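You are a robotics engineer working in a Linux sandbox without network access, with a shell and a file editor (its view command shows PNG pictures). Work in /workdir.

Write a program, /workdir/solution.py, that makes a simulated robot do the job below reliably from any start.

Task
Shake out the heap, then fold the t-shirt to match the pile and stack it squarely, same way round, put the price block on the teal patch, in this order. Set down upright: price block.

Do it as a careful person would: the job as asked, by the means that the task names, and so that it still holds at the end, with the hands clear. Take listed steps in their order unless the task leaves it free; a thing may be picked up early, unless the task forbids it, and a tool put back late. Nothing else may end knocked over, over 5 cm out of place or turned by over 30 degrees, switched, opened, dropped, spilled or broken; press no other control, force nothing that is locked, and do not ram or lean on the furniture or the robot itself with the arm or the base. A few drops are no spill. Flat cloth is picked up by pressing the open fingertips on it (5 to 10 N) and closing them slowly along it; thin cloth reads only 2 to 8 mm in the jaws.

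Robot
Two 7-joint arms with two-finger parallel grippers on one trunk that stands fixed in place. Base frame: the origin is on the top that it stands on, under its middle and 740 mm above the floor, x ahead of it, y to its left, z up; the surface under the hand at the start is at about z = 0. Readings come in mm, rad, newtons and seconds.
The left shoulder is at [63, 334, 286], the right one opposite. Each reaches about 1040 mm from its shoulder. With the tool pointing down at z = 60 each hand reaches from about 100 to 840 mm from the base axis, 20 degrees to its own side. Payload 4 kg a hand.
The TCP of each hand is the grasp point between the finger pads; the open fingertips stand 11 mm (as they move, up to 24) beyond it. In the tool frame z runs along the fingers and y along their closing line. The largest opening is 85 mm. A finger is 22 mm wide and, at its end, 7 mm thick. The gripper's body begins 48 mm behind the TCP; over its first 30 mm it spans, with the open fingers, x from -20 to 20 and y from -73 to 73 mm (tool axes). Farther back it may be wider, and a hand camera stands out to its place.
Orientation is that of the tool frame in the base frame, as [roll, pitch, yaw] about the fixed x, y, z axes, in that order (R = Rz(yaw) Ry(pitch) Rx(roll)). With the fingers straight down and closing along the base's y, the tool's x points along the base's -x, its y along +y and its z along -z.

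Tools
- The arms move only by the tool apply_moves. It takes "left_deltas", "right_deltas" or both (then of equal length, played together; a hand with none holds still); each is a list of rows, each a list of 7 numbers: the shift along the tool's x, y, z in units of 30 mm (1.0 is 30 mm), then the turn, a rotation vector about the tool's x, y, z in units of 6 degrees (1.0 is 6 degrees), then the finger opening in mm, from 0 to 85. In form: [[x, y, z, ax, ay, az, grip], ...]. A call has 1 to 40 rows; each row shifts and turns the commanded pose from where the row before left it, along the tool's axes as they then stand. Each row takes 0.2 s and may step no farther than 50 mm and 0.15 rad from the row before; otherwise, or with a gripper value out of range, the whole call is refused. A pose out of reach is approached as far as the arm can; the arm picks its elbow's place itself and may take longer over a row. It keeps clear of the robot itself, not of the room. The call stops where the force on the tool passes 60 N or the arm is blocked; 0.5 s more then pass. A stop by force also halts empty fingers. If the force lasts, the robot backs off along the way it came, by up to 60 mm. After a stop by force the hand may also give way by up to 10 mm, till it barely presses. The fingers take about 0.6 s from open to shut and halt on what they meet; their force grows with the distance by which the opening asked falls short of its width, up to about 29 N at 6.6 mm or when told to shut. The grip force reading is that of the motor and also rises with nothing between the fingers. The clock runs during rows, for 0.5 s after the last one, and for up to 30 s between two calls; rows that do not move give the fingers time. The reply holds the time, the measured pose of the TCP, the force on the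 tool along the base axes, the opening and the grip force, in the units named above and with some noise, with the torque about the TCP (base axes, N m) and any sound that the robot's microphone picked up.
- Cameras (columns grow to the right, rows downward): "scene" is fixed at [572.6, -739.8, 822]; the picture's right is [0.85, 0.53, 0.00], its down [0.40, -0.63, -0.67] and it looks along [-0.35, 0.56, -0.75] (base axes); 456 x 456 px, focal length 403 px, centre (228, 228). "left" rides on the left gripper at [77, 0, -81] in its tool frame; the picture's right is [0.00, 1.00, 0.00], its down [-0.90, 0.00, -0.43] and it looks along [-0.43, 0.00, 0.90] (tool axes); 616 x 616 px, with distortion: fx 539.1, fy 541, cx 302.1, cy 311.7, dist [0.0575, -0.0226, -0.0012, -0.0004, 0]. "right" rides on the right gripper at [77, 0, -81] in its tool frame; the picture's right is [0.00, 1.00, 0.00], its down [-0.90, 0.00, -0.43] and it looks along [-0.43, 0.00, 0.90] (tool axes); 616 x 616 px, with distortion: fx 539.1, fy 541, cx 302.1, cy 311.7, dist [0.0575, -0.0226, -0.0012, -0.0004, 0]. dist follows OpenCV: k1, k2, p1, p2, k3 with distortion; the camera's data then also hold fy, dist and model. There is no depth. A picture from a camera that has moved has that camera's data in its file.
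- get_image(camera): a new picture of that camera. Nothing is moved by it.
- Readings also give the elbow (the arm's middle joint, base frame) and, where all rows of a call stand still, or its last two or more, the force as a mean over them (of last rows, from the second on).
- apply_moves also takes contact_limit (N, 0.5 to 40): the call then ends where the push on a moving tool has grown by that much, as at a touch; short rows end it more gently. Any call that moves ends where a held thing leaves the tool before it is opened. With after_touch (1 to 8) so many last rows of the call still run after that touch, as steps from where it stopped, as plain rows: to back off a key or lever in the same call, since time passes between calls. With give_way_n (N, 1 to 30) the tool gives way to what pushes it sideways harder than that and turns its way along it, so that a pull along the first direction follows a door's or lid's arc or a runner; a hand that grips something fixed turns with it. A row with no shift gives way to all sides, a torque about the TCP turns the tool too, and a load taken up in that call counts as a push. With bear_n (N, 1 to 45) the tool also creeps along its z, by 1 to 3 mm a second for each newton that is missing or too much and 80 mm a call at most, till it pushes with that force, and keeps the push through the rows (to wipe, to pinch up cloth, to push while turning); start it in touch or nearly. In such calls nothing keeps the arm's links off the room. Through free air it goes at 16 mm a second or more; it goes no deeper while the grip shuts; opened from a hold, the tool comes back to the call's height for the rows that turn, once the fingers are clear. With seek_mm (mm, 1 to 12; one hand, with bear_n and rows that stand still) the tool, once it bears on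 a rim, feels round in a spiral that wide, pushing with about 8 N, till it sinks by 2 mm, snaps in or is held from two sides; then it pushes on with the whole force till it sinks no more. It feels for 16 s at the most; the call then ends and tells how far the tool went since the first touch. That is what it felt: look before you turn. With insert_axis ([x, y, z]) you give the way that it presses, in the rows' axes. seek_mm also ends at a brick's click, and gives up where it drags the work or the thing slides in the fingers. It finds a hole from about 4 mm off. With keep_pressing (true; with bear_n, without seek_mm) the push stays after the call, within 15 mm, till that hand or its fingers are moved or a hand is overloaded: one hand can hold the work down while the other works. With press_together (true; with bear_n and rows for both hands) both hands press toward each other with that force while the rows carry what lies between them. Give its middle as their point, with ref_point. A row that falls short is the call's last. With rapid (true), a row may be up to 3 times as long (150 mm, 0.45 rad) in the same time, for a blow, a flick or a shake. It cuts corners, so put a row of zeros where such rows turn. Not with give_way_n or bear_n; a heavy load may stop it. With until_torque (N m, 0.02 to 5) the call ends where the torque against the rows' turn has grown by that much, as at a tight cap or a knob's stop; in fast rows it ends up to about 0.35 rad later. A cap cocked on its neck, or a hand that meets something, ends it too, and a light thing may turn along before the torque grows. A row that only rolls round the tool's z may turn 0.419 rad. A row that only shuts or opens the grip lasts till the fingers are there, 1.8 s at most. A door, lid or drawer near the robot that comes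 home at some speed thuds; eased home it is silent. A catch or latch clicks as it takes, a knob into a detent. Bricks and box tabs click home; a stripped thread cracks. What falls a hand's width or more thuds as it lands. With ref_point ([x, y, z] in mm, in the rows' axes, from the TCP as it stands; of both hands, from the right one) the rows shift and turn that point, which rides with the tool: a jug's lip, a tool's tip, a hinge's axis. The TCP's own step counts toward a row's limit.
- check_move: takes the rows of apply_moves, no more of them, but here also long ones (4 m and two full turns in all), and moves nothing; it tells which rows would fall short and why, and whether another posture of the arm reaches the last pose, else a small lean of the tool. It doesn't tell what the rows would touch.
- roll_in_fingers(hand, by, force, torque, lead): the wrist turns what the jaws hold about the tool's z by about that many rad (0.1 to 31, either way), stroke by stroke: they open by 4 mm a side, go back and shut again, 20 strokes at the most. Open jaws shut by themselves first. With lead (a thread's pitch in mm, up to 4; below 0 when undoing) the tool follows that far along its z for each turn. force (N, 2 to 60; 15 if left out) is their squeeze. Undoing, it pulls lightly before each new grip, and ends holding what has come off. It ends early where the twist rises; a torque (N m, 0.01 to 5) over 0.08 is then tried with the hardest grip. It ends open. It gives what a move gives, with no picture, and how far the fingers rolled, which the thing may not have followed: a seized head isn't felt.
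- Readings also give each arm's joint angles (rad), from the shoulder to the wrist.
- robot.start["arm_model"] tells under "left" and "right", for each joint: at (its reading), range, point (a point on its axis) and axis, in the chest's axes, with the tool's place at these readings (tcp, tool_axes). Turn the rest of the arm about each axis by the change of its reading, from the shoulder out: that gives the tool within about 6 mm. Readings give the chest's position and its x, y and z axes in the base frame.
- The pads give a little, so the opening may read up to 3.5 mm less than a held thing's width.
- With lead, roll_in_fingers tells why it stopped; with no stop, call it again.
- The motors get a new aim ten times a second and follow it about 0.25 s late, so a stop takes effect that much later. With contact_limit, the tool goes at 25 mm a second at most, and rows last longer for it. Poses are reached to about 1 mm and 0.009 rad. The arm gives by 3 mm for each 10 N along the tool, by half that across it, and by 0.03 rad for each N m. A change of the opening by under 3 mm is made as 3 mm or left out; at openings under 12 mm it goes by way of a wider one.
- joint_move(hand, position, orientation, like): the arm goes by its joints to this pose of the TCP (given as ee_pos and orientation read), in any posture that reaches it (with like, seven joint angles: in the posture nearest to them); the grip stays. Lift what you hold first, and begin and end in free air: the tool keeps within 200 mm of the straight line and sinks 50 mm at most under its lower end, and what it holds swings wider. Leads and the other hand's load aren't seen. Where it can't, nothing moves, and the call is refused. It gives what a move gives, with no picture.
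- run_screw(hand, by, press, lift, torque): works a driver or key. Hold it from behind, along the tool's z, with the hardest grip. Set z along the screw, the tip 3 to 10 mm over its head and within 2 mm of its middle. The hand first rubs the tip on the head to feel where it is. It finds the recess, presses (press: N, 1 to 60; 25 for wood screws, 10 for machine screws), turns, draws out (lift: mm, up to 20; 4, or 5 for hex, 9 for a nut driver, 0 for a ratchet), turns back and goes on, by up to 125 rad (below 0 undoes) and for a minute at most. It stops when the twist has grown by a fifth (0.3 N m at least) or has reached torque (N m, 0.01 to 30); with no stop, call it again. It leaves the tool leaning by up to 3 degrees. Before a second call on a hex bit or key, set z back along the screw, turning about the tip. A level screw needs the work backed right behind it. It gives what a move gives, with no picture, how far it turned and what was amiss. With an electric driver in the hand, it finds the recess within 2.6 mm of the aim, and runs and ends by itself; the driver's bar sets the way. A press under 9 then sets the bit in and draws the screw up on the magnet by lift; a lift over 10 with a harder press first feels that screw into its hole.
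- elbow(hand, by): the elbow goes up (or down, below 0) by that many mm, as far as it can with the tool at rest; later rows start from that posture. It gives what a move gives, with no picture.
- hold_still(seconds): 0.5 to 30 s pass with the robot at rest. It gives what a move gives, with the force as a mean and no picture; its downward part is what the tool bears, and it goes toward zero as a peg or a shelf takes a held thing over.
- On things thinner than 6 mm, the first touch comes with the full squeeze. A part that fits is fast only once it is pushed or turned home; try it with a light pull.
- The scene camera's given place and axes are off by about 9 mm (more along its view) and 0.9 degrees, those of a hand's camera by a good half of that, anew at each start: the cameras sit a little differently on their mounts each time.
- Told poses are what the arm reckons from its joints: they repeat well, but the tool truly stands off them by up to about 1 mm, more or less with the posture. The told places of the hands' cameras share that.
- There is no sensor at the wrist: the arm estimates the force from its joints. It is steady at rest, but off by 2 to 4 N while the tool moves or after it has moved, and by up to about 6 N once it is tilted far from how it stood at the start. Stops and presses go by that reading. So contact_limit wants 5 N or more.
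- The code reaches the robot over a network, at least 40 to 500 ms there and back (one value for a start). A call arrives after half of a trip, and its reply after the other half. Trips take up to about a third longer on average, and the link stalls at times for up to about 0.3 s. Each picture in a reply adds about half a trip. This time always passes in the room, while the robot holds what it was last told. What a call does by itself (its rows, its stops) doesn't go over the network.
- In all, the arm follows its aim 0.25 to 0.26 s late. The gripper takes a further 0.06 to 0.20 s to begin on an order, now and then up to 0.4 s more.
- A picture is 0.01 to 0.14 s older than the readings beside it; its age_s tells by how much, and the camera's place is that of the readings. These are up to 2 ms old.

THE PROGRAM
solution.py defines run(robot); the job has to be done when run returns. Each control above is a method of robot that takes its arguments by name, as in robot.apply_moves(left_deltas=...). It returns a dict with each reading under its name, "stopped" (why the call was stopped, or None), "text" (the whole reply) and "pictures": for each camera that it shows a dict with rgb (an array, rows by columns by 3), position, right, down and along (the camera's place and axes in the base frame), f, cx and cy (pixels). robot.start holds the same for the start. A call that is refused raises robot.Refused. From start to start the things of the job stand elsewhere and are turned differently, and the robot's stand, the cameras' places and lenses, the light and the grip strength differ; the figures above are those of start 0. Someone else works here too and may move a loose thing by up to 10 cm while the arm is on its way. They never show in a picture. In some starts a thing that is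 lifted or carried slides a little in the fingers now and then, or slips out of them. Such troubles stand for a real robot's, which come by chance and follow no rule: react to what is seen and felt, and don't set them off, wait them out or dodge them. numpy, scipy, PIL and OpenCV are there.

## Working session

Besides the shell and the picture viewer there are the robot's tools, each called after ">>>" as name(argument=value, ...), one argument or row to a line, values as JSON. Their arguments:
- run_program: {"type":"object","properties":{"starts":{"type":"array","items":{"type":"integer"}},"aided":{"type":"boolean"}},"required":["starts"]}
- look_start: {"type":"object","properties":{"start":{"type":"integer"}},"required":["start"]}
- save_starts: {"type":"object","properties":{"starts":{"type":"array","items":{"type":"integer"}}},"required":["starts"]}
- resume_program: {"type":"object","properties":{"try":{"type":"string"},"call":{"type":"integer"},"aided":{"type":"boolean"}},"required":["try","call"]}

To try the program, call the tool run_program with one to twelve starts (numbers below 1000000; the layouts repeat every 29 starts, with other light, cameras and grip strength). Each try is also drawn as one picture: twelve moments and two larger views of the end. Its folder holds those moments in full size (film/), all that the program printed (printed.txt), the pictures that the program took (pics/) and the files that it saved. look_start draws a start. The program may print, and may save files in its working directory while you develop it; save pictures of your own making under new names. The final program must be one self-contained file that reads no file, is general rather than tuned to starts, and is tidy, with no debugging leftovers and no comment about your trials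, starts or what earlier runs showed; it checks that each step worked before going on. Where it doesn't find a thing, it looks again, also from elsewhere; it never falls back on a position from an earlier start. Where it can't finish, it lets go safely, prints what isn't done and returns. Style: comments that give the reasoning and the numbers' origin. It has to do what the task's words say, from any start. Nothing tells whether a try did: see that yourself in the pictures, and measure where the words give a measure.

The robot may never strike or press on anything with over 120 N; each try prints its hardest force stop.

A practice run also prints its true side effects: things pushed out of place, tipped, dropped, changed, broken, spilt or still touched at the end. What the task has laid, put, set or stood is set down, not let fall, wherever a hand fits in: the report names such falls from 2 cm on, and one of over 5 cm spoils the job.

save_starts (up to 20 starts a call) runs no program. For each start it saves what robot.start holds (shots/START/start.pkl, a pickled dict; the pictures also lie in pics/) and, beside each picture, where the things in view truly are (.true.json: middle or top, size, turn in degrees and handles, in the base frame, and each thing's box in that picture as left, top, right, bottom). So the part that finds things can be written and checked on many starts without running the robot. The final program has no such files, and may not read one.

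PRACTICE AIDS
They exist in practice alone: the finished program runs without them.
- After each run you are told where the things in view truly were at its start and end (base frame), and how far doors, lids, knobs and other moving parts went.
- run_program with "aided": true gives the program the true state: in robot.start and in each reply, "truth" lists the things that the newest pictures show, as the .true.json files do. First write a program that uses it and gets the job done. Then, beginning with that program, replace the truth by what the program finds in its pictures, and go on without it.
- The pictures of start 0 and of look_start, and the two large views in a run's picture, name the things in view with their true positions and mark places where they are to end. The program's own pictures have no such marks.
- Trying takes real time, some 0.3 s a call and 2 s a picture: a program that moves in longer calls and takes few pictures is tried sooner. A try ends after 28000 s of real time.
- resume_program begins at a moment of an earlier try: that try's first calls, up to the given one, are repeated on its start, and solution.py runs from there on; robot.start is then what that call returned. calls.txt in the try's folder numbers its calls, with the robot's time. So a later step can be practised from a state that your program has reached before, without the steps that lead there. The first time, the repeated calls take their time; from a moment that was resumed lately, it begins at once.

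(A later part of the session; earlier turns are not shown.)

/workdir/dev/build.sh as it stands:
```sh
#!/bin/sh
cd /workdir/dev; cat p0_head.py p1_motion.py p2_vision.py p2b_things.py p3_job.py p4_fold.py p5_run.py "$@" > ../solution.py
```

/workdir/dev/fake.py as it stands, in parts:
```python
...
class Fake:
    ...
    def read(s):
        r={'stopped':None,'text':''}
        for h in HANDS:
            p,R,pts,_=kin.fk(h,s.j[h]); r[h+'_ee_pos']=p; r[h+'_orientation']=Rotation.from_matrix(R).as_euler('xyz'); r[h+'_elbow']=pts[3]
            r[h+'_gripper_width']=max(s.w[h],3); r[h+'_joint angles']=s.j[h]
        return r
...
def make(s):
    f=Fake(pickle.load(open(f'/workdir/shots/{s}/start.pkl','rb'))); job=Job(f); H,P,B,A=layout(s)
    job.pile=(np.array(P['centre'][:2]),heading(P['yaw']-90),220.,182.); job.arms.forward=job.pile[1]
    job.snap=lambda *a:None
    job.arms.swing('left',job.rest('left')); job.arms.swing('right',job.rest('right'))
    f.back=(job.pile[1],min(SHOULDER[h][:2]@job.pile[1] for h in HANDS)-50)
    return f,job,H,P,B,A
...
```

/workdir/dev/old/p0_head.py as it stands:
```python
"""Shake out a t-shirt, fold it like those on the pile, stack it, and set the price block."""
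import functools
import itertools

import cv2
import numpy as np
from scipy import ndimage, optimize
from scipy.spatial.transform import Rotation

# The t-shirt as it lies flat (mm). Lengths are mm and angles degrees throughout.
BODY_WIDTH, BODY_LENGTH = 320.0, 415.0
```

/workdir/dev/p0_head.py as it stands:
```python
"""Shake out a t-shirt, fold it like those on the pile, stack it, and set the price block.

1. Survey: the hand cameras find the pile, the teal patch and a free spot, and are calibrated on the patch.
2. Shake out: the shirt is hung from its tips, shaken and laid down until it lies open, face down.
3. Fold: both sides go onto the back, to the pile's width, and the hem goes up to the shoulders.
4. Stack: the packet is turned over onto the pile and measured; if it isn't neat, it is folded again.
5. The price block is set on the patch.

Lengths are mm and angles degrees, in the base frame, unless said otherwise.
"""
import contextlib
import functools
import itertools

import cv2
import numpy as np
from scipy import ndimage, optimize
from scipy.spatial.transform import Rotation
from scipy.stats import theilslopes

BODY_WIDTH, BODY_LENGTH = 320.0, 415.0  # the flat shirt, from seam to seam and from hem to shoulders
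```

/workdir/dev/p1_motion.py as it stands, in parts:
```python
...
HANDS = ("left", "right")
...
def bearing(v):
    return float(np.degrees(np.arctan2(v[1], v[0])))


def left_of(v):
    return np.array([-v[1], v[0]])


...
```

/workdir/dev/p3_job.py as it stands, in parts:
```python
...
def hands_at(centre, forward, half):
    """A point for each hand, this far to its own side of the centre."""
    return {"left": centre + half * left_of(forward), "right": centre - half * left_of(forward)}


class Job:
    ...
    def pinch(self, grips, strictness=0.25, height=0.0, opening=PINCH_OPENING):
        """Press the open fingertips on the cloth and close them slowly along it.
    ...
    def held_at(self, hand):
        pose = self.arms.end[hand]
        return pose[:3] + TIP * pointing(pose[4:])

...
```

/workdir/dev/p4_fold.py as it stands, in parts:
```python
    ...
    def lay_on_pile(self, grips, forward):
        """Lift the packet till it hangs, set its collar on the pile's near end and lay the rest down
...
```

>>> run_program(
  starts=[117,126,4,14,21,25],
  aided=true,
)

```text
start 117: the program crashed; ended at 134 s after 68 calls; force stops 0; side effects: none; picture: runs/020_start117/film.png
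truly, at the start (base frame, mm): rumpled yellow t-shirt middle [114.0, -630.0, 28.0], its own corners (two of the hem, then the upper outer ends) [[171.0, -662.0, 2.0], [163.0, -571.0, 2.0], [140.0, -537.0, 1.0], [137.0, -721.0, 1.0]], the middle of its top edge [21.0, -588.0, 2.0], 20% lying open; price block middle [456.0, 133.0, 17.0], turned 85.0 degrees; teal patch top [390.0, -90.0, 6.0], turned 88.0 degrees; folded yellow t-shirt middle [240.0, -24.0, 37.0], turned 89.0 degrees; shirt board middle [268.0, -27.0, 3.0], turned 88.0 degrees; folded yellow t-shirt middle [233.0, -23.0, 16.0], turned 88.0 degrees
truly, at the end (base frame, mm): rumpled yellow t-shirt middle [114.0, -630.0, 28.0], its own corners (two of the hem, then the upper outer ends) [[171.0, -662.0, 2.0], [163.0, -571.0, 2.0], [140.0, -537.0, 1.0], [137.0, -721.0, 1.0]], the middle of its top edge [21.0, -588.0, 2.0], 20% lying open; price block middle [389.0, -89.0, 23.0], turned 91.0 degrees; teal patch top [390.0, -90.0, 6.0], turned 88.0 degrees; napkin middle [150.0, 453.0, 20.0], its own corners [[159.0, 365.0, 1.0], [173.0, 435.0, 6.0], [160.0, 557.0, 1.0], [69.0, 394.0, 1.0]], 24% lying open
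pile (array([241., -23.]), array([ 1.0000000e+00, -1.2246468e-16]), 218.0, 182.0) print (array([277.37878788, -48.74621212]), 65.07273857594133) patch (array([389.23595506, -89.17875383]), array([0.0322413 , 0.99948011]))
block set (array([389., -89.]), array([6.123234e-17, 1.000000e+00]))
Traceback (most recent call last):
  File "solution.py", line 1462, in run
    raise RuntimeError("partial test: survey and block only")
RuntimeError: partial test: survey and block only

start 126: the program crashed; ended at 142 s after 65 calls; force stops 0; side effects: none; picture: runs/020_start126/film.png
truly, at the start (base frame, mm): rumpled yellow t-shirt middle [525.0, -376.0, 28.0], its own corners (two of the hem, then the upper outer ends) [[564.0, -324.0, 2.0], [472.0, -319.0, 2.0], [436.0, -337.0, 1.0], [617.0, -365.0, 1.0]], the middle of its top edge [470.0, -462.0, 2.0], 20% lying open; price block middle [254.0, 406.0, 17.0], turned 134.0 degrees; teal patch top [323.0, 235.0, 6.0], turned 140.0 degrees; folded yellow t-shirt middle [178.0, 158.0, 37.0], turned 141.0 degrees; shirt board middle [198.0, 179.0, 3.0], turned 140.0 degrees; folded yellow t-shirt middle [176.0, 148.0, 16.0], turned 140.0 degrees
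truly, at the end (base frame, mm): rumpled yellow t-shirt middle [525.0, -376.0, 28.0], its own corners (two of the hem, then the upper outer ends) [[564.0, -324.0, 2.0], [472.0, -319.0, 2.0], [436.0, -337.0, 1.0], [617.0, -365.0, 1.0]], the middle of its top edge [470.0, -462.0, 2.0], 20% lying open; price block middle [323.0, 235.0, 23.0], turned 141.0 degrees; teal patch top [323.0, 235.0, 6.0], turned 140.0 degrees; pad of kraft card middle [336.0, -612.0, 9.0], turned 142.0 degrees
pile (array([179.48083496, 158.82635498]), array([0.62980193, 0.77675577]), 218.625244140625, 180.79513549804688) print (array([220.164, 171.092]), 116.1011006710072) patch (array([322.21202854, 235.33741081]), array([-0.76491125,  0.64413568]))
block set (array([321.90161133, 235.08200073]), array([-0.76822131,  0.64018437]))
Traceback (most recent call last):
  File "solution.py", line 1462, in run
    raise RuntimeError("partial test: survey and block only")
RuntimeError: partial test: survey and block only

start 4: the program crashed; ended at 109 s after 67 calls; force stops 0; side effects: none; picture: runs/020_start4/film.png
truly, at the start (base frame, mm): rumpled yellow t-shirt middle [305.0, -647.0, 28.0], its own corners (two of the hem, then the upper outer ends) [[366.0, -672.0, 2.0], [347.0, -582.0, 2.0], [320.0, -552.0, 1.0], [340.0, -734.0, 1.0]], the middle of its top edge [209.0, -616.0, 2.0], 20% lying open; price block middle [568.0, 110.0, 17.0], turned 90.0 degrees; teal patch top [489.0, -40.0, 6.0], turned 84.0 degrees; folded yellow t-shirt middle [344.0, 36.0, 37.0], turned 85.0 degrees; folded yellow t-shirt middle [338.0, 40.0, 16.0], turned 84.0 degrees; shirt board middle [373.0, 32.0, 3.0], turned 84.0 degrees
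truly, at the end (base frame, mm): rumpled yellow t-shirt middle [305.0, -647.0, 28.0], its own corners (two of the hem, then the upper outer ends) [[366.0, -672.0, 2.0], [347.0, -582.0, 2.0], [320.0, -552.0, 1.0], [340.0, -734.0, 1.0]], the middle of its top edge [209.0, -616.0, 2.0], 20% lying open; price block middle [489.0, -39.0, 23.0], turned 85.0 degrees; teal patch top [489.0, -40.0, 6.0], turned 84.0 degrees; napkin middle [251.0, 453.0, 20.0], its own corners [[259.0, 365.0, 1.0], [273.0, 435.0, 6.0], [260.0, 557.0, 1.0], [169.0, 394.0, 1.0]], 24% lying open; folded yellow t-shirt middle [344.0, 36.0, 37.0], turned 85.0 degrees; folded yellow t-shirt middle [338.0, 40.0, 16.0], turned 84.0 degrees; shirt board middle [373.0, 32.0, 3.0], turned 84.0 degrees
pile (array([345.01519775,  37.21320343]), array([ 0.9974587 , -0.07124705]), 219.5834197998047, 181.82247924804688) print (array([378.29615385,  10.21538462]), 60.44777534757696) patch (array([491.42857143, -38.96938776]), array([0.09480907, 0.99549548]))
block set (array([490.82177734, -39.78218079]), array([0.09950374, 0.99503719]))
Traceback (most recent call last):
  File "solution.py", line 1462, in run
    raise RuntimeError("partial test: survey and block only")
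RuntimeError: partial test: survey and block only

start 14: the program crashed; ended at 133 s after 67 calls; force stops 0; side effects: none; picture: runs/020_start14/film.png
truly, at the start (base frame, mm): rumpled yellow t-shirt middle [163.0, -613.0, 28.0], its own corners (two of the hem, then the upper outer ends) [[219.0, -647.0, 2.0], [215.0, -555.0, 2.0], [193.0, -521.0, 1.0], [183.0, -704.0, 1.0]], the middle of its top edge [73.0, -566.0, 2.0], 20% lying open; price block middle [442.0, 141.0, 17.0], turned 94.0 degrees; teal patch top [398.0, -99.0, 6.0], turned 89.0 degrees; folded yellow t-shirt middle [248.0, -34.0, 37.0], turned 89.0 degrees; shirt board middle [277.0, -36.0, 3.0], turned 89.0 degrees; folded yellow t-shirt middle [241.0, -33.0, 16.0], turned 88.0 degrees
truly, at the end (base frame, mm): rumpled yellow t-shirt middle [163.0, -613.0, 28.0], its own corners (two of the hem, then the upper outer ends) [[219.0, -647.0, 2.0], [215.0, -555.0, 2.0], [193.0, -521.0, 1.0], [183.0, -704.0, 1.0]], the middle of its top edge [73.0, -566.0, 2.0], 20% lying open; price block middle [399.0, -99.0, 23.0], turned 90.0 degrees; teal patch top [398.0, -99.0, 6.0], turned 89.0 degrees; napkin middle [151.0, 453.0, 20.0], its own corners [[159.0, 365.0, 1.0], [173.0, 435.0, 6.0], [160.0, 557.0, 1.0], [69.0, 394.0, 1.0]], 24% lying open
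pile (array([251., -32.]), array([ 1.0000000e+00, -1.2246468e-16]), 218.0, 180.0) print (array([287.01872659, -57.22097378]), 65.25075312065641) patch (array([398.49183673, -99.33469388]), array([0.02855985, 0.99959208]))
block set (array([399., -99.]), array([6.123234e-17, 1.000000e+00]))
Traceback (most recent call last):
  File "solution.py", line 1462, in run
    raise RuntimeError("partial test: survey and block only")
RuntimeError: partial test: survey and block only

start 21: the program crashed; ended at 130 s after 67 calls; force stops 0; side effects: none; picture: runs/020_start21/film.png
truly, at the start (base frame, mm): rumpled yellow t-shirt middle [99.0, -596.0, 28.0], its own corners (two of the hem, then the upper outer ends) [[164.0, -601.0, 2.0], [118.0, -521.0, 2.0], [83.0, -501.0, 1.0], [158.0, -668.0, 1.0]], the middle of its top edge [-3.0, -596.0, 2.0], 21% lying open; price block middle [467.0, 125.0, 17.0], turned 93.0 degrees; teal patch top [396.0, -4.0, 6.0], turned 88.0 degrees; folded yellow t-shirt middle [247.0, 64.0, 37.0], turned 88.0 degrees; shirt board middle [276.0, 61.0, 3.0], turned 88.0 degrees; folded yellow t-shirt middle [241.0, 65.0, 16.0], turned 87.0 degrees
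truly, at the end (base frame, mm): rumpled yellow t-shirt middle [99.0, -596.0, 28.0], its own corners (two of the hem, then the upper outer ends) [[164.0, -601.0, 2.0], [118.0, -521.0, 2.0], [83.0, -501.0, 1.0], [158.0, -668.0, 1.0]], the middle of its top edge [-3.0, -596.0, 2.0], 21% lying open; price block middle [396.0, -5.0, 23.0], turned 92.0 degrees; teal patch top [396.0, -4.0, 6.0], turned 88.0 degrees; folded yellow t-shirt middle [247.0, 64.0, 37.0], turned 88.0 degrees
pile (array([248.85154724,  63.80424118]), array([ 0.99959208, -0.02855985]), 218.882080078125, 180.38352966308594) print (array([283.88118812,  39.32277228]), 63.83798265843109) patch (array([397.50460594,  -4.72876151]), array([6.123234e-17, 1.000000e+00]))
block set (array([397.,  -5.]), array([6.123234e-17, 1.000000e+00]))
Traceback (most recent call last):
  File "solution.py", line 1462, in run
    raise RuntimeError("partial test: survey and block only")
RuntimeError: partial test: survey and block only

start 25: the program crashed; ended at 125 s after 65 calls; force stops 0; side effects: none; picture: runs/020_start25/film.png
truly, at the start (base frame, mm): rumpled yellow t-shirt middle [320.0, -564.0, 28.0], its own corners (two of the hem, then the upper outer ends) [[376.0, -598.0, 2.0], [372.0, -506.0, 2.0], [351.0, -472.0, 1.0], [340.0, -655.0, 1.0]], the middle of its top edge [230.0, -517.0, 2.0], 20% lying open; price block middle [565.0, 180.0, 17.0], turned 91.0 degrees; teal patch top [502.0, 57.0, 6.0], turned 93.0 degrees; folded yellow t-shirt middle [347.0, 112.0, 37.0], turned 93.0 degrees; folded yellow t-shirt middle [338.0, 108.0, 16.0], turned 92.0 degrees; shirt board middle [376.0, 111.0, 3.0], turned 93.0 degrees
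truly, at the end (base frame, mm): rumpled yellow t-shirt middle [320.0, -564.0, 28.0], its own corners (two of the hem, then the upper outer ends) [[376.0, -598.0, 2.0], [372.0, -506.0, 2.0], [351.0, -472.0, 1.0], [340.0, -655.0, 1.0]], the middle of its top edge [230.0, -517.0, 2.0], 20% lying open; price block middle [502.0, 57.0, 23.0], turned 89.0 degrees; teal patch top [502.0, 57.0, 6.0], turned 93.0 degrees; folded yellow t-shirt middle [347.0, 112.0, 37.0], turned 93.0 degrees; napkin middle [250.0, 553.0, 20.0], its own corners [[259.0, 465.0, 1.0], [273.0, 535.0, 6.0], [260.0, 657.0, 1.0], [169.0, 494.0, 1.0]], 24% lying open; folded yellow t-shirt middle [338.0, 108.0, 16.0], turned 92.0 degrees; shirt board middle [376.0, 111.0, 3.0], turned 93.0 degrees
pile (array([349.32748413, 110.92435455]), array([0.99792531, 0.06438229]), 217.80523681640625, 181.04296875) print (array([385.88007737,  89.33075435]), 68.87398579503227) patch (array([501.28309572,  56.35641548]), array([-0.04756515,  0.99886814]))
block set (array([501.,  56.]), array([6.123234e-17, 1.000000e+00]))
Traceback (most recent call last):
  File "solution.py", line 1462, in run
    raise RuntimeError("partial test: survey and block only")
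RuntimeError: partial test: survey and block only
```

```bash
cd /workdir; sh dev/build.sh
```

```text
(no output)
```

```bash
cd /workdir; cat dev/tops19.py; cat dev/steps19.py; for d in runs/019_start*; do echo == $d; cat $d/printed.txt; done
```

```text
exec(open('/workdir/dev/off.py').read())
run='019'
A={116:[(146,158),(425,435),(605,615)],117:[(146,157)],118:[(154,166)],119:[(143,155),(302,312),(450,460),(597,606)],121:[(151,163)],123:[(150,162)],124:[(146,157)],126:[(138,150),(303,314),(453,464),(651,661)],127:[(151,163),(256,267)],128:[(144,169),(272,282),(418,427)],130:[(151,162),(370,380)],132:[(148,160)]}
num=lambda f:int(f.split('/')[-1].split('_')[0])
if __name__=='__main__':
  ims=[]
  for s,L in A.items():
    d=f'runs/{run}_start{s}'; fs=sorted(glob.glob(d+'/pics/*_left.png'),key=num); g=View(load(fs[0])).grey
    for k,(a,b) in enumerate(L):
        pl=find_pile(View(load(f'{d}/pics/{a:03d}_left.png'),g,38.)) or pl
        c,al,Lg,W=pl
        v=View(load(f'{d}/pics/{b:03d}_left.png'),g,60.)
        im=crop(v,c,160,scale=1.7); px=lambda p:tuple(int(im.shape[0]/2-q) for q in ((np.array(p[:2])-c)/CELL*1.7)[::-1])
        cv2.polylines(im,[np.array([px(p) for p in box(c,al,229,189)])],True,(255,0,0),1)
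        print(s,k,np.round(c),round(bearing(al)),round(Lg),round(W))
        ims.append(label(im,f'{s}.{k+1}'))
  sheet(ims,6)
import sys
__name__='x'
exec(open('/workdir/dev/tops19.py').read())
ims=[]
for tag in sys.argv[1:]:
    s,k=map(int,tag.split('.')); a,b=A[s][k-1]; d=f'runs/019_start{s}'
    rs=sorted(glob.glob(d+'/pics/*_right.png'),key=num); g=View(load(rs[1])).grey
    rs=[f for f in rs if num(f)<a][-7:]
    row=[]
    for f in rs:
        v=View(load(f),g); sh=[x for x in v.garments() if area(x)>25000]
        # the loose shirt: nearest to the picture's aim
        p=v.picture; aim=p['position'][:2]-p['along'][:2]*p['position'][2]/p['along'][2]
        sh=min(sh,key=lambda x:middle(x)[1]) if sh else None
        if sh is None: continue
        row.append((f,v,sh))
    # keep from the last open view on
    i=max(i for i,(f,v,sh) in enumerate(row) if area(sh)>115000)
    row=row[i:]; c=middle(row[0][2])
    row=[row[0],row[1],row[-3] if len(row)>4 else row[-2],row[-2] if len(row)>4 else row[-1]] if 0 else row
    r=[label(crop(v,c,270,scale=1.0)[:,(0 if j==0 else 50):(270 if j==0 else 220)].copy(),f'{tag} {num(f)}') for j,(f,v,sh) in enumerate(row)]
    pl=find_pile(View(load(f'{d}/pics/{a:03d}_left.png'),None,38.))
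    r.append(crop(View(load(f'{d}/pics/{b:03d}_left.png'),None,60.),pl[0],270,scale=1.0)[:,50:220])
    ims.append(np.hstack(r))
W=max(i.shape[1] for i in ims); 
sheet(ims,2 if W<1000 else 1)
== runs/019_start116
Stacked, with mm to spare: size 12, edges 11, sticking out -1, collar -0, creases 25
Stacked, with mm to spare: size 17, edges 12, sticking out 1, collar 10, creases 25
Stacked, with mm to spare: size 21, edges 17, sticking out 1, collar 11, creases 17
The job is done.
== runs/019_start117
Stacked, with mm to spare: size 16, edges 16, sticking out 5, collar 6, creases 25
The job is done.
== runs/019_start118
Stacked, with mm to spare: size 6, edges 4, sticking out 4, collar 9, creases 23
The job is done.
== runs/019_start119
Stacked, with mm to spare: size 5, edges 6, sticking out 3, collar 11, creases 25
Stacked, with mm to spare: size 6, edges 4, sticking out 1, collar 16, creases 25
Stacked, with mm to spare: size 20, edges 11, sticking out 2, collar -7, creases 25
Stacked, with mm to spare: size 8, edges 11, sticking out 2, collar 12, creases 25
The job is done.
== runs/019_start121
Stacked, with mm to spare: size 17, edges 20, sticking out 8, collar 19, creases 25
The job is done.
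== runs/019_start123
Stacked, with mm to spare: size 22, edges 20, sticking out 7, collar 4, creases 25
The job is done.
== runs/019_start124
Stacked, with mm to spare: size 20, edges 21, sticking out 6, collar 11, creases 24
The job is done.
== runs/019_start126
Stacked, with mm to spare: size 8, edges 5, sticking out -15, collar -45, creases 1
Stacked, with mm to spare: size 5, edges 5, sticking out 3, collar 1, creases -6
Stacked, with mm to spare: size 4, edges 4, sticking out 10, collar -23, creases -12
Stacked, with mm to spare: size -1, edges 6, sticking out -4, collar -20, creases 22
Not done: the shirt lies on the pile, but not neatly.
== runs/019_start127
Stacked, with mm to spare: size 7, edges 15, sticking out 1, collar 2, creases 25
Stacked, with mm to spare: size 9, edges 15, sticking out 6, collar 13, creases 17
The job is done.
== runs/019_start128
Stacked, with mm to spare: size 1, edges 10, sticking out 6, collar -7, creases 25
Stacked, with mm to spare: size -3, edges -5, sticking out -2, collar 7, creases 25
Stacked, with mm to spare: size 4, edges 10, sticking out 5, collar 15, creases 25
The job is done.
== runs/019_start130
Stacked, with mm to spare: size -10, edges 0, sticking out -1, collar 12, creases 18
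Stacked, with mm to spare: size 4, edges 6, sticking out 5, collar 20, creases 25
The job is done.
== runs/019_start132
Stacked, with mm to spare: size 12, edges 12, sticking out 9, collar 15, creases 25
The job is done.
```

View /workdir/runs/020_start126/film.png

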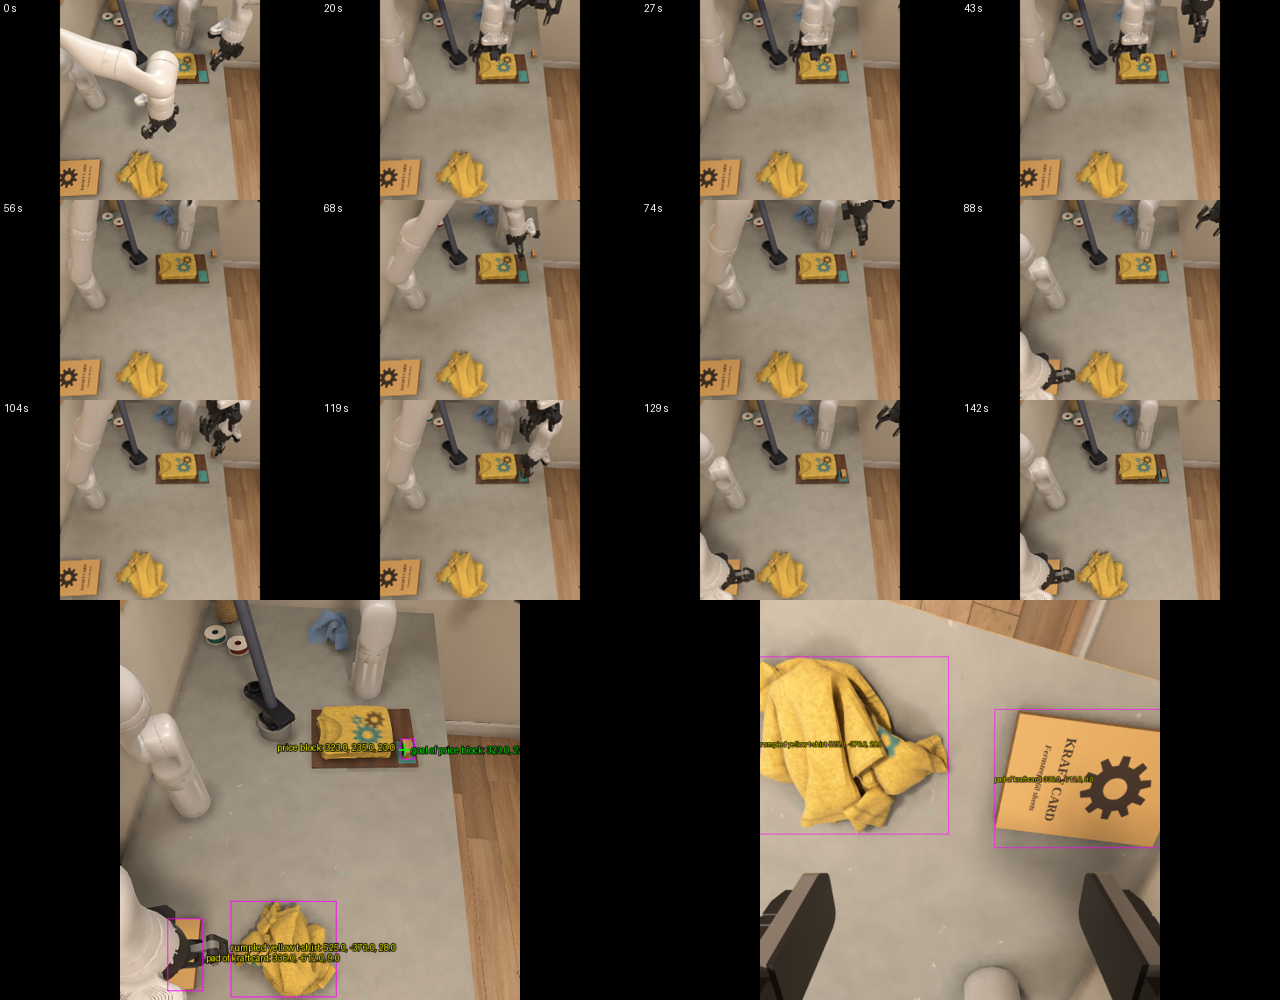

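```bash
cd /workdir; python3 dev/tops19.py >/dev/null; cp tmp/m.png tmp/m1.png; python3 dev/steps19.py 118.1 119.1 119.2 119.4 130.1 121.1 124.1 128.2
```

```text
(no output)
```

View /workdir/tmp/m1.png

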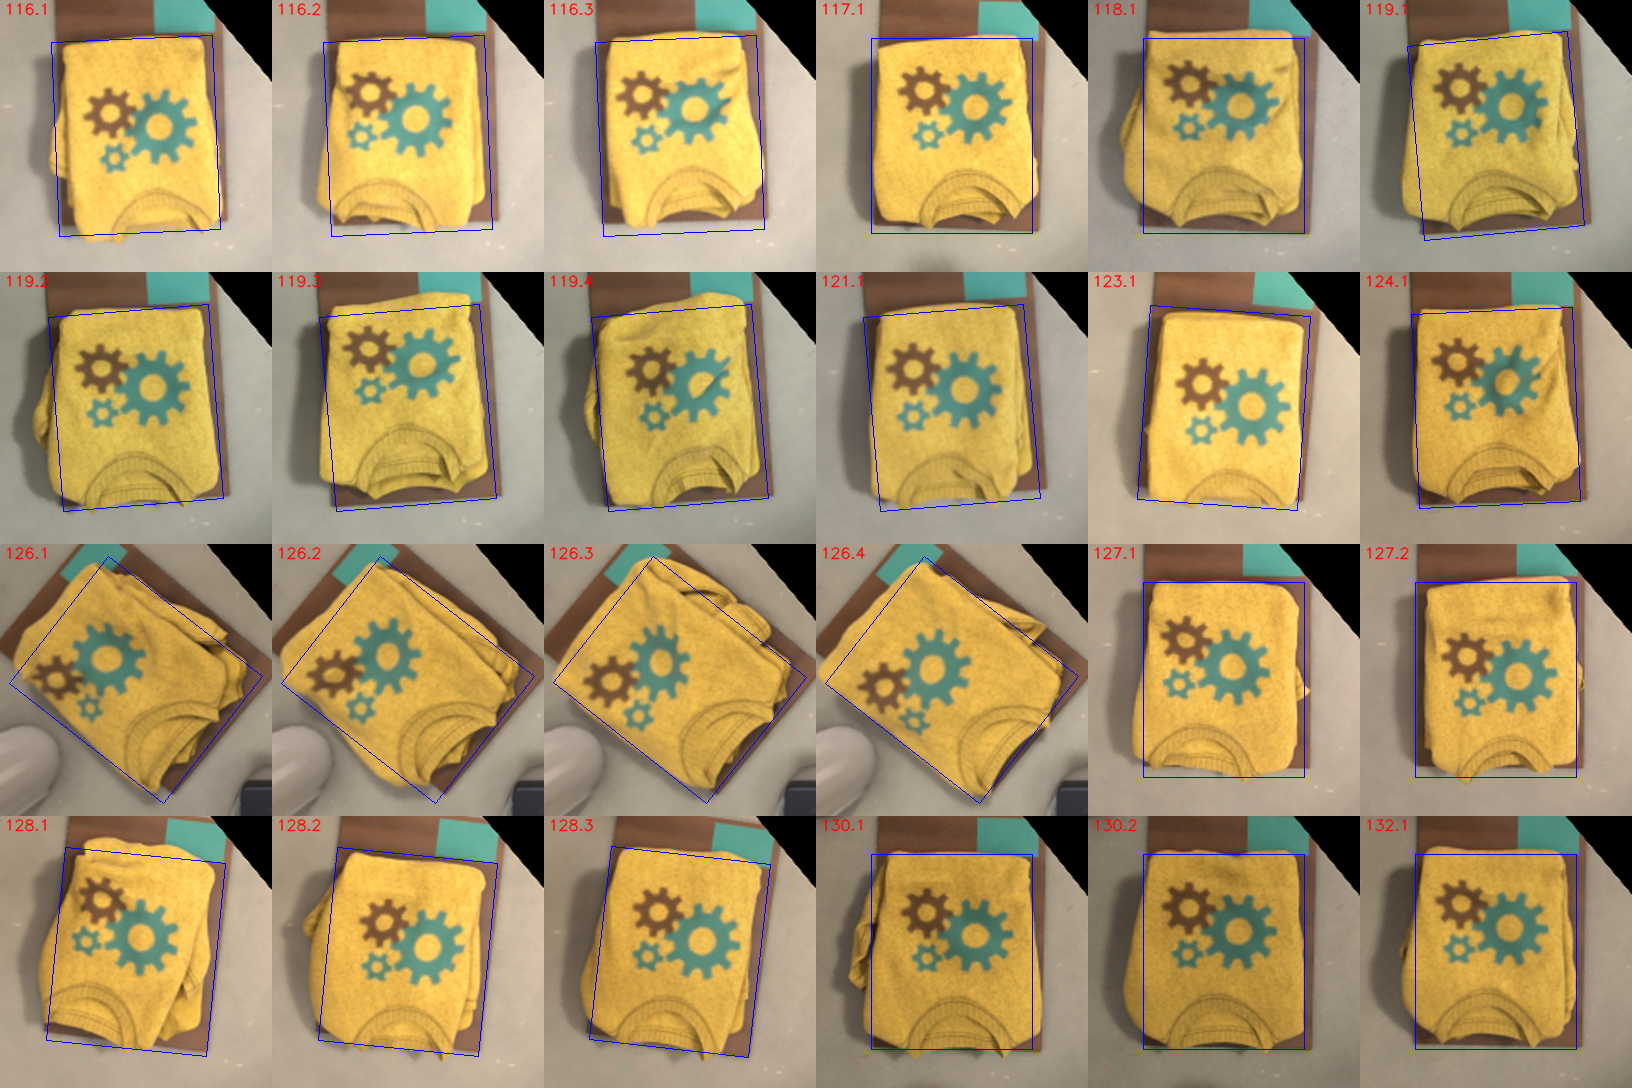

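View /workdir/tmp/m.png

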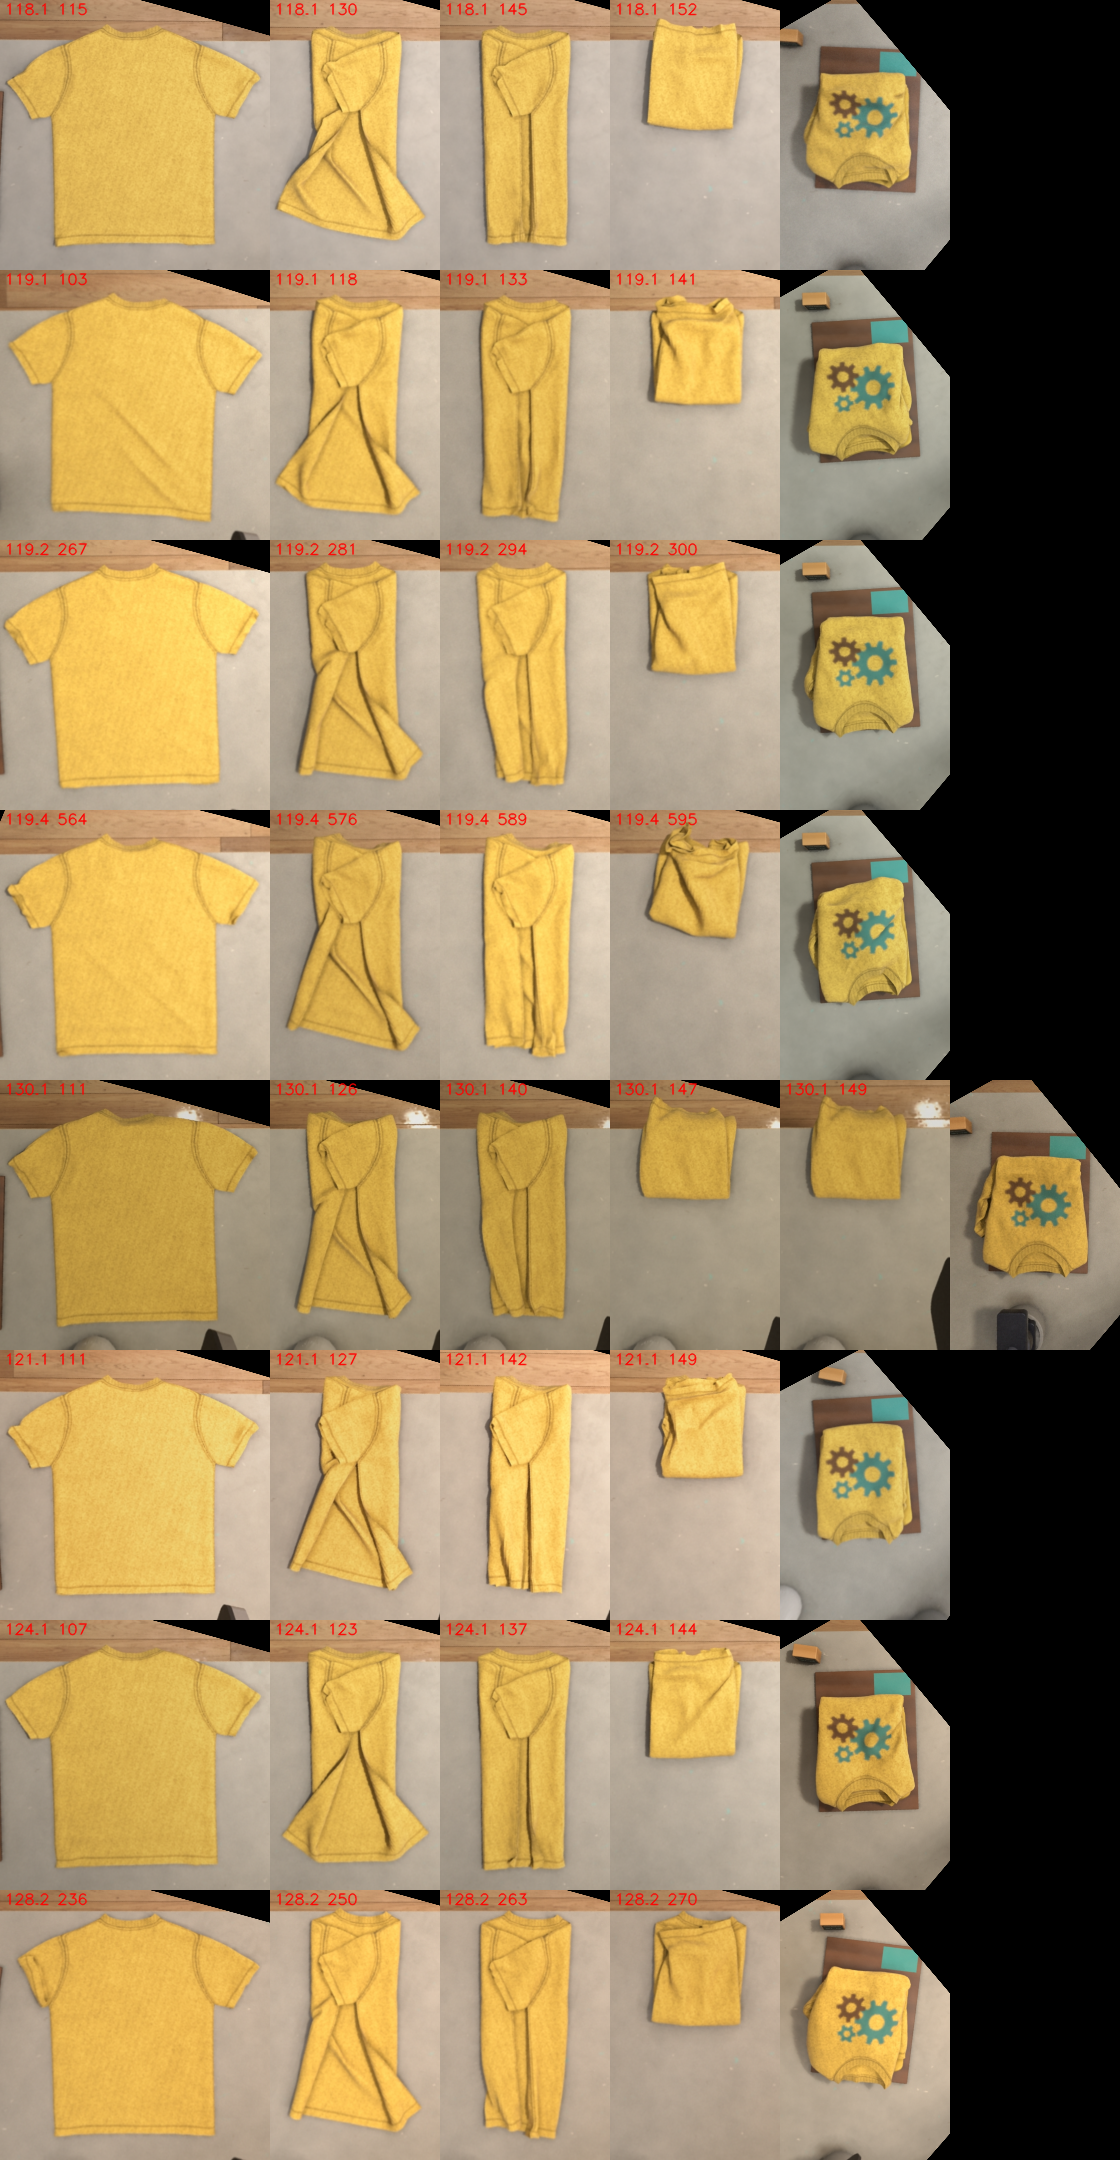

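```bash
cd /workdir; cat dev/t3.py; cat > dev/t10.py <<'EOF'
exec(open('/workdir/dev/fake.py').read())
import sys
for s in map(int,sys.argv[1:]):
    f,job,H,P,B,A=make(s)
    spot={10:(300,-200)}.get(s,None)
    c,al=job.pile[:2]
    job.spot=np.array(spot,float) if spot else np.array([max(136,c[0]-95),c[1]-390]); job.edge=job.spot[0]+400
    start=job.spot+[215,0]; up=np.array([1.,0])
    grips={h:(p,up) for h,p in hands_at(start,up,48).items()}
    job.pinch(grips,0.8,14,60)
    print('==',s,np.round(c),round(bearing(al)),job.spot)
    def show(tag):
        e=job.arms.end
        print(f'{tag:8}',' | '.join(f"{h[0]} tip {np.round(job.held_at(h))} yaw {e[h][3]:.0f} lean along {e[h][4:]@al:.0f} left {e[h][4:]@left_of(al):.0f}" for h in HANDS))
    show('pinch')
    car=job.carry
    def carry(*a,**k):
        car(*a,**k); show('carry')
    job.carry=carry
    job.lay_on_pile(grips,up); print(f.issues)
EOF
python3 dev/t10.py 10 0 2 21; ls runs/019_start126 | head; sed -n 128,140p runs/019_start126/calls.txt
```

```text
exec(open('/workdir/dev/fake.py').read())
import time,os
def I(v): return [int(round(float(x))) for x in v]
for s in [int(a) for a in sys.argv[1:]]:
    f,job,H,P,B,A=make(s); t0=time.time()
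    f.times=[]
    job.edge=B['centre'][0]+56; job.edge=524 if job.edge<540 else 570 if job.edge<585 else 624
    job.spot=np.array([max(136,job.edge-405),P['centre'][1]-388])
    if s==10: job.spot,job.edge=np.array([248.,-204]),724
    S=job.spot; X,Y=np.array([1.,0]),np.array([0,1.]); job.shirt_at=S+[210,0]
    if os.environ.get('ALL'):
        step(f,'look',job.look,'right',H['centre'][:2],660); step(f,'look',job.look,'right',H['centre'][:2],480)
        step(f,'cone',job.hang_from,(np.array(H['own_corners'][2][:2]),job.pile[1]))
        step(f,'look',job.look,'right',job.shirt_at,660)
        step(f,'pair',job.spread,(S+[190,215],X),(S+[200,-220],X))
        step(f,'look',job.look,'right',job.shirt_at,660)
        step(f,'pair2',job.spread,(S+[12,235],X),(S+[300,-110],Y))
        step(f,'look',job.look,'right',job.shirt_at,660)
        step(f,'hem',job.spread,(S+[290,148],heading(-45)),(S+[290,-148],heading(45)),hem=True)
    step(f,'look',job.look,'right',job.shirt_at,660)
    pts=[(0,160),(280,160),(260,205),(330,245),(395,95),(415,55),(400,0)]; pts+= [(u,-v) for u,v in pts[-2::-1]]
    shape=polygon(S+np.array(pts)); body=Body(shape,S+[0,160],S-[0,160])
    strip=polygon(S+np.array([(0,80),(395,88),(435,55),(420,0),(435,-55),(395,-88),(0,-80)]))
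    flare=strip|polygon(S+np.array([(0,90),(45,143),(110,85),(110,-85),(45,-143),(0,-90)]))
    pk=strip&(MAP_XY[...,0]>S[0]+205); cur=[flare,strip,pk]
    def fs(*a): job.look('right',job.shirt_at,660); return cur.pop(0) if len(cur)>1 else cur[0],None
    job.find_shirt=fs
    step(f,'sides',job.fold_sides,body); cur=[pk]
    step(f,f'across',job.fold_across,body,strip)
    step(f,'lookpile',job.look,'left',job.pile[0],440,46); cam=job.arms.pose['left'][:3]+tool_axes(job.arms.pose['left'][3],job.arms.pose['left'][4:])@CAMERA_PLACE
    job.arms.width=lambda h:7
    rel=job.release
    def release(h,*a,**k):
        if len(a)>1: f.leans=[I(job.arms.end[x][3:]) for x in h]
        rel(h,*a,**k)
    job.release=release; f.leans=None
    step(f,f'stack',job.stack,body,pk)
    step(f,'look',job.look,'left',job.pile[0],440,60); step(f,'off',job.take_off_pile)
    print(s,f'gap {f.mingap:.0f}@{f.gaptag} back {f.minback:.0f}@{f.backtag} leans {f.leans} cpu {time.time()-t0:.0f}',[i for i in dict.fromkeys(f.issues) if 'elbow' not in i])
== 10 [178. 158.] 51 [ 300. -200.]
pinch    l tip [ 515. -152.   20.] yaw 260 lean along -10 left -6 | r tip [ 515. -248.   18.] yaw 92 lean along 0 left -0
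carry    l tip [ 603. -152.  166.] yaw 260 lean along -9 left -8 | r tip [ 603. -248.  163.] yaw 92 lean along 0 left 0
carry    l tip [ 669. -152.  316.] yaw 260 lean along 6 left -26 | r tip [ 669. -248.  311.] yaw 92 lean along 0 left 0
carry    l tip [ 56.  76. 321.] yaw 290 lean along -71 left 12 | r tip [131.  16. 313.] yaw 143 lean along -8 left 1
carry    l tip [ 56.  76. 288.] yaw 290 lean along -71 left 12 | r tip [131.  16. 280.] yaw 143 lean along -8 left 1
carry    l tip [132. 170. 168.] yaw 290 lean along -42 left 4 | r tip [207. 109. 165.] yaw 143 lean along -16 left 10
carry    l tip [189. 239.  86.] yaw 290 lean along -47 left 1 | r tip [263. 179.  84.] yaw 143 lean along -29 left 7
carry    l tip [201. 255.  72.] yaw 290 lean along -43 left -4 | r tip [276. 195.  69.] yaw 143 lean along -25 left 3
carry    l tip [223. 282.  76.] yaw 290 lean along -43 left -4 | r tip [298. 222.  72.] yaw 143 lean along -17 left 2
carry    l tip [223. 282. 182.] yaw 290 lean along -34 left 4 | r tip [298. 222. 176.] yaw 143 lean along 0 left -0
[]
== 0 [344. 122.] 2 [ 249. -268.]
pinch    l tip [ 464. -220.   20.] yaw 260 lean along -2 left -8 | r tip [ 464. -316.   19.] yaw 92 lean along 0 left 4
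carry    l tip [ 552. -220.  165.] yaw 260 lean along 6 left -12 | r tip [ 552. -316.  163.] yaw 92 lean along 0 left 0
carry    l tip [ 618. -220.  316.] yaw 260 lean along 17 left -25 | r tip [ 618. -316.  311.] yaw 92 lean along 0 left 0
carry    l tip [203. 160. 318.] yaw 262 lean along -36 left 7 | r tip [206.  64. 313.] yaw 94 lean along -6 left 6
carry    l tip [203. 160. 285.] yaw 262 lean along -36 left 7 | r tip [206.  64. 280.] yaw 94 lean along -6 left 6
carry    l tip [323. 164. 166.] yaw 262 lean along -24 left -5 | r tip [326.  68. 165.] yaw 94 lean along -18 left 7
carry    l tip [412. 167.  85.] yaw 262 lean along -42 left -5 | r tip [416.  71.  85.] yaw 94 lean along -36 left 7
carry    l tip [432. 168.  71.] yaw 262 lean along -42 left -5 | r tip [436.  72.  71.] yaw 94 lean along -36 left 7
carry    l tip [467. 169.  78.] yaw 262 lean along -42 left 1 | r tip [471.  73.  77.] yaw 94 lean along -36 left 13
carry    l tip [467. 169. 178.] yaw 262 lean along 0 left 0 | r tip [471.  73. 180.] yaw 94 lean along -6 left 12
[]
== 2 [342. -28.] -2 [ 247. -418.]
pinch    l tip [ 462. -370.   22.] yaw 92 lean along 2 left -24 | r tip [ 462. -466.   20.] yaw 92 lean along -1 left 12
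carry    l tip [ 550. -370.  171.] yaw 92 lean along 13 left -30 | r tip [ 550. -466.  167.] yaw 92 lean along -0 left 6
carry    l tip [ 616. -370.  319.] yaw 92 lean along 31 left -35 | r tip [ 616. -466.  311.] yaw 92 lean along 0 left 0
carry    l tip [204.  20. 314.] yaw 90 lean along -18 left -1 | r tip [200. -76. 320.] yaw 90 lean along -43 left 41
carry    l tip [204.  20. 281.] yaw 90 lean along -18 left -1 | r tip [200. -76. 287.] yaw 90 lean along -37 left 41
carry    l tip [324.  16. 164.] yaw 90 lean along -18 left -1 | r tip [320. -80. 170.] yaw 90 lean along -37 left 41
carry    l tip [413.  13.  85.] yaw 90 lean along -36 left -7 | r tip [410. -83.  87.] yaw 90 lean along -37 left 35
carry    l tip [433.  12.  71.] yaw 90 lean along -36 left -7 | r tip [430. -84.  73.] yaw 90 lean along -37 left 35
carry    l tip [468.  11.  77.] yaw 90 lean along -36 left -7 | r tip [465. -85.  79.] yaw 90 lean along -37 left 35
carry    l tip [468.  11. 180.] yaw 90 lean along 0 left -6 | r tip [465. -85. 186.] yaw 90 lean along -25 left 29
[]
== 21 [247.  64.] -2 [ 152. -326.]
pinch    l tip [ 367. -278.   20.] yaw 260 lean along -1 left -8 | r tip [ 367. -374.   19.] yaw 92 lean along -0 left 4
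carry    l tip [ 455. -278.  165.] yaw 260 lean along 0 left -12 | r tip [ 455. -374.  163.] yaw 92 lean along 0 left 0
carry    l tip [ 521. -278.  316.] yaw 260 lean along 19 left -17 | r tip [ 521. -374.  311.] yaw 92 lean along 0 left 0
carry    l tip [109. 112. 316.] yaw 258 lean along -19 left 23 | r tip [105.  16. 320.] yaw 90 lean along -49 left 28
carry    l tip [109. 112. 284.] yaw 258 lean along -19 left 23 | r tip [105.  16. 287.] yaw 90 lean along -49 left 28
carry    l tip [229. 108. 165.] yaw 258 lean along -24 left -1 | r tip [225.  12. 166.] yaw 90 lean along -24 left 11
carry    l tip [318. 105.  85.] yaw 258 lean along -42 left -1 | r tip [315.   9.  85.] yaw 90 lean along -36 left 11
carry    l tip [338. 104.  71.] yaw 258 lean along -42 left -1 | r tip [335.   8.  71.] yaw 90 lean along -36 left 11
carry    l tip [373. 103.  78.] yaw 258 lean along -42 left -1 | r tip [370.   7.  78.] yaw 90 lean along -36 left 11
carry    l tip [373. 103. 178.] yaw 258 lean along 0 left 0 | r tip [370.   7. 181.] yaw 90 lean along -6 left 12
[]
calls.txt
film
film.png
pics
printed.txt
solution.py
128 378.2 s get_image
129 382.0 s apply_moves
130 382.3 s get_image
131 384.4 s apply_moves
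132 384.7 s get_image
133 388.6 s apply_moves
134 390.4 s apply_moves
135 398.8 s apply_moves
136 405.1 s apply_moves
137 407.3 s apply_moves
138 410.0 s apply_moves
139 417.0 s apply_moves
140 420.1 s apply_moves
```

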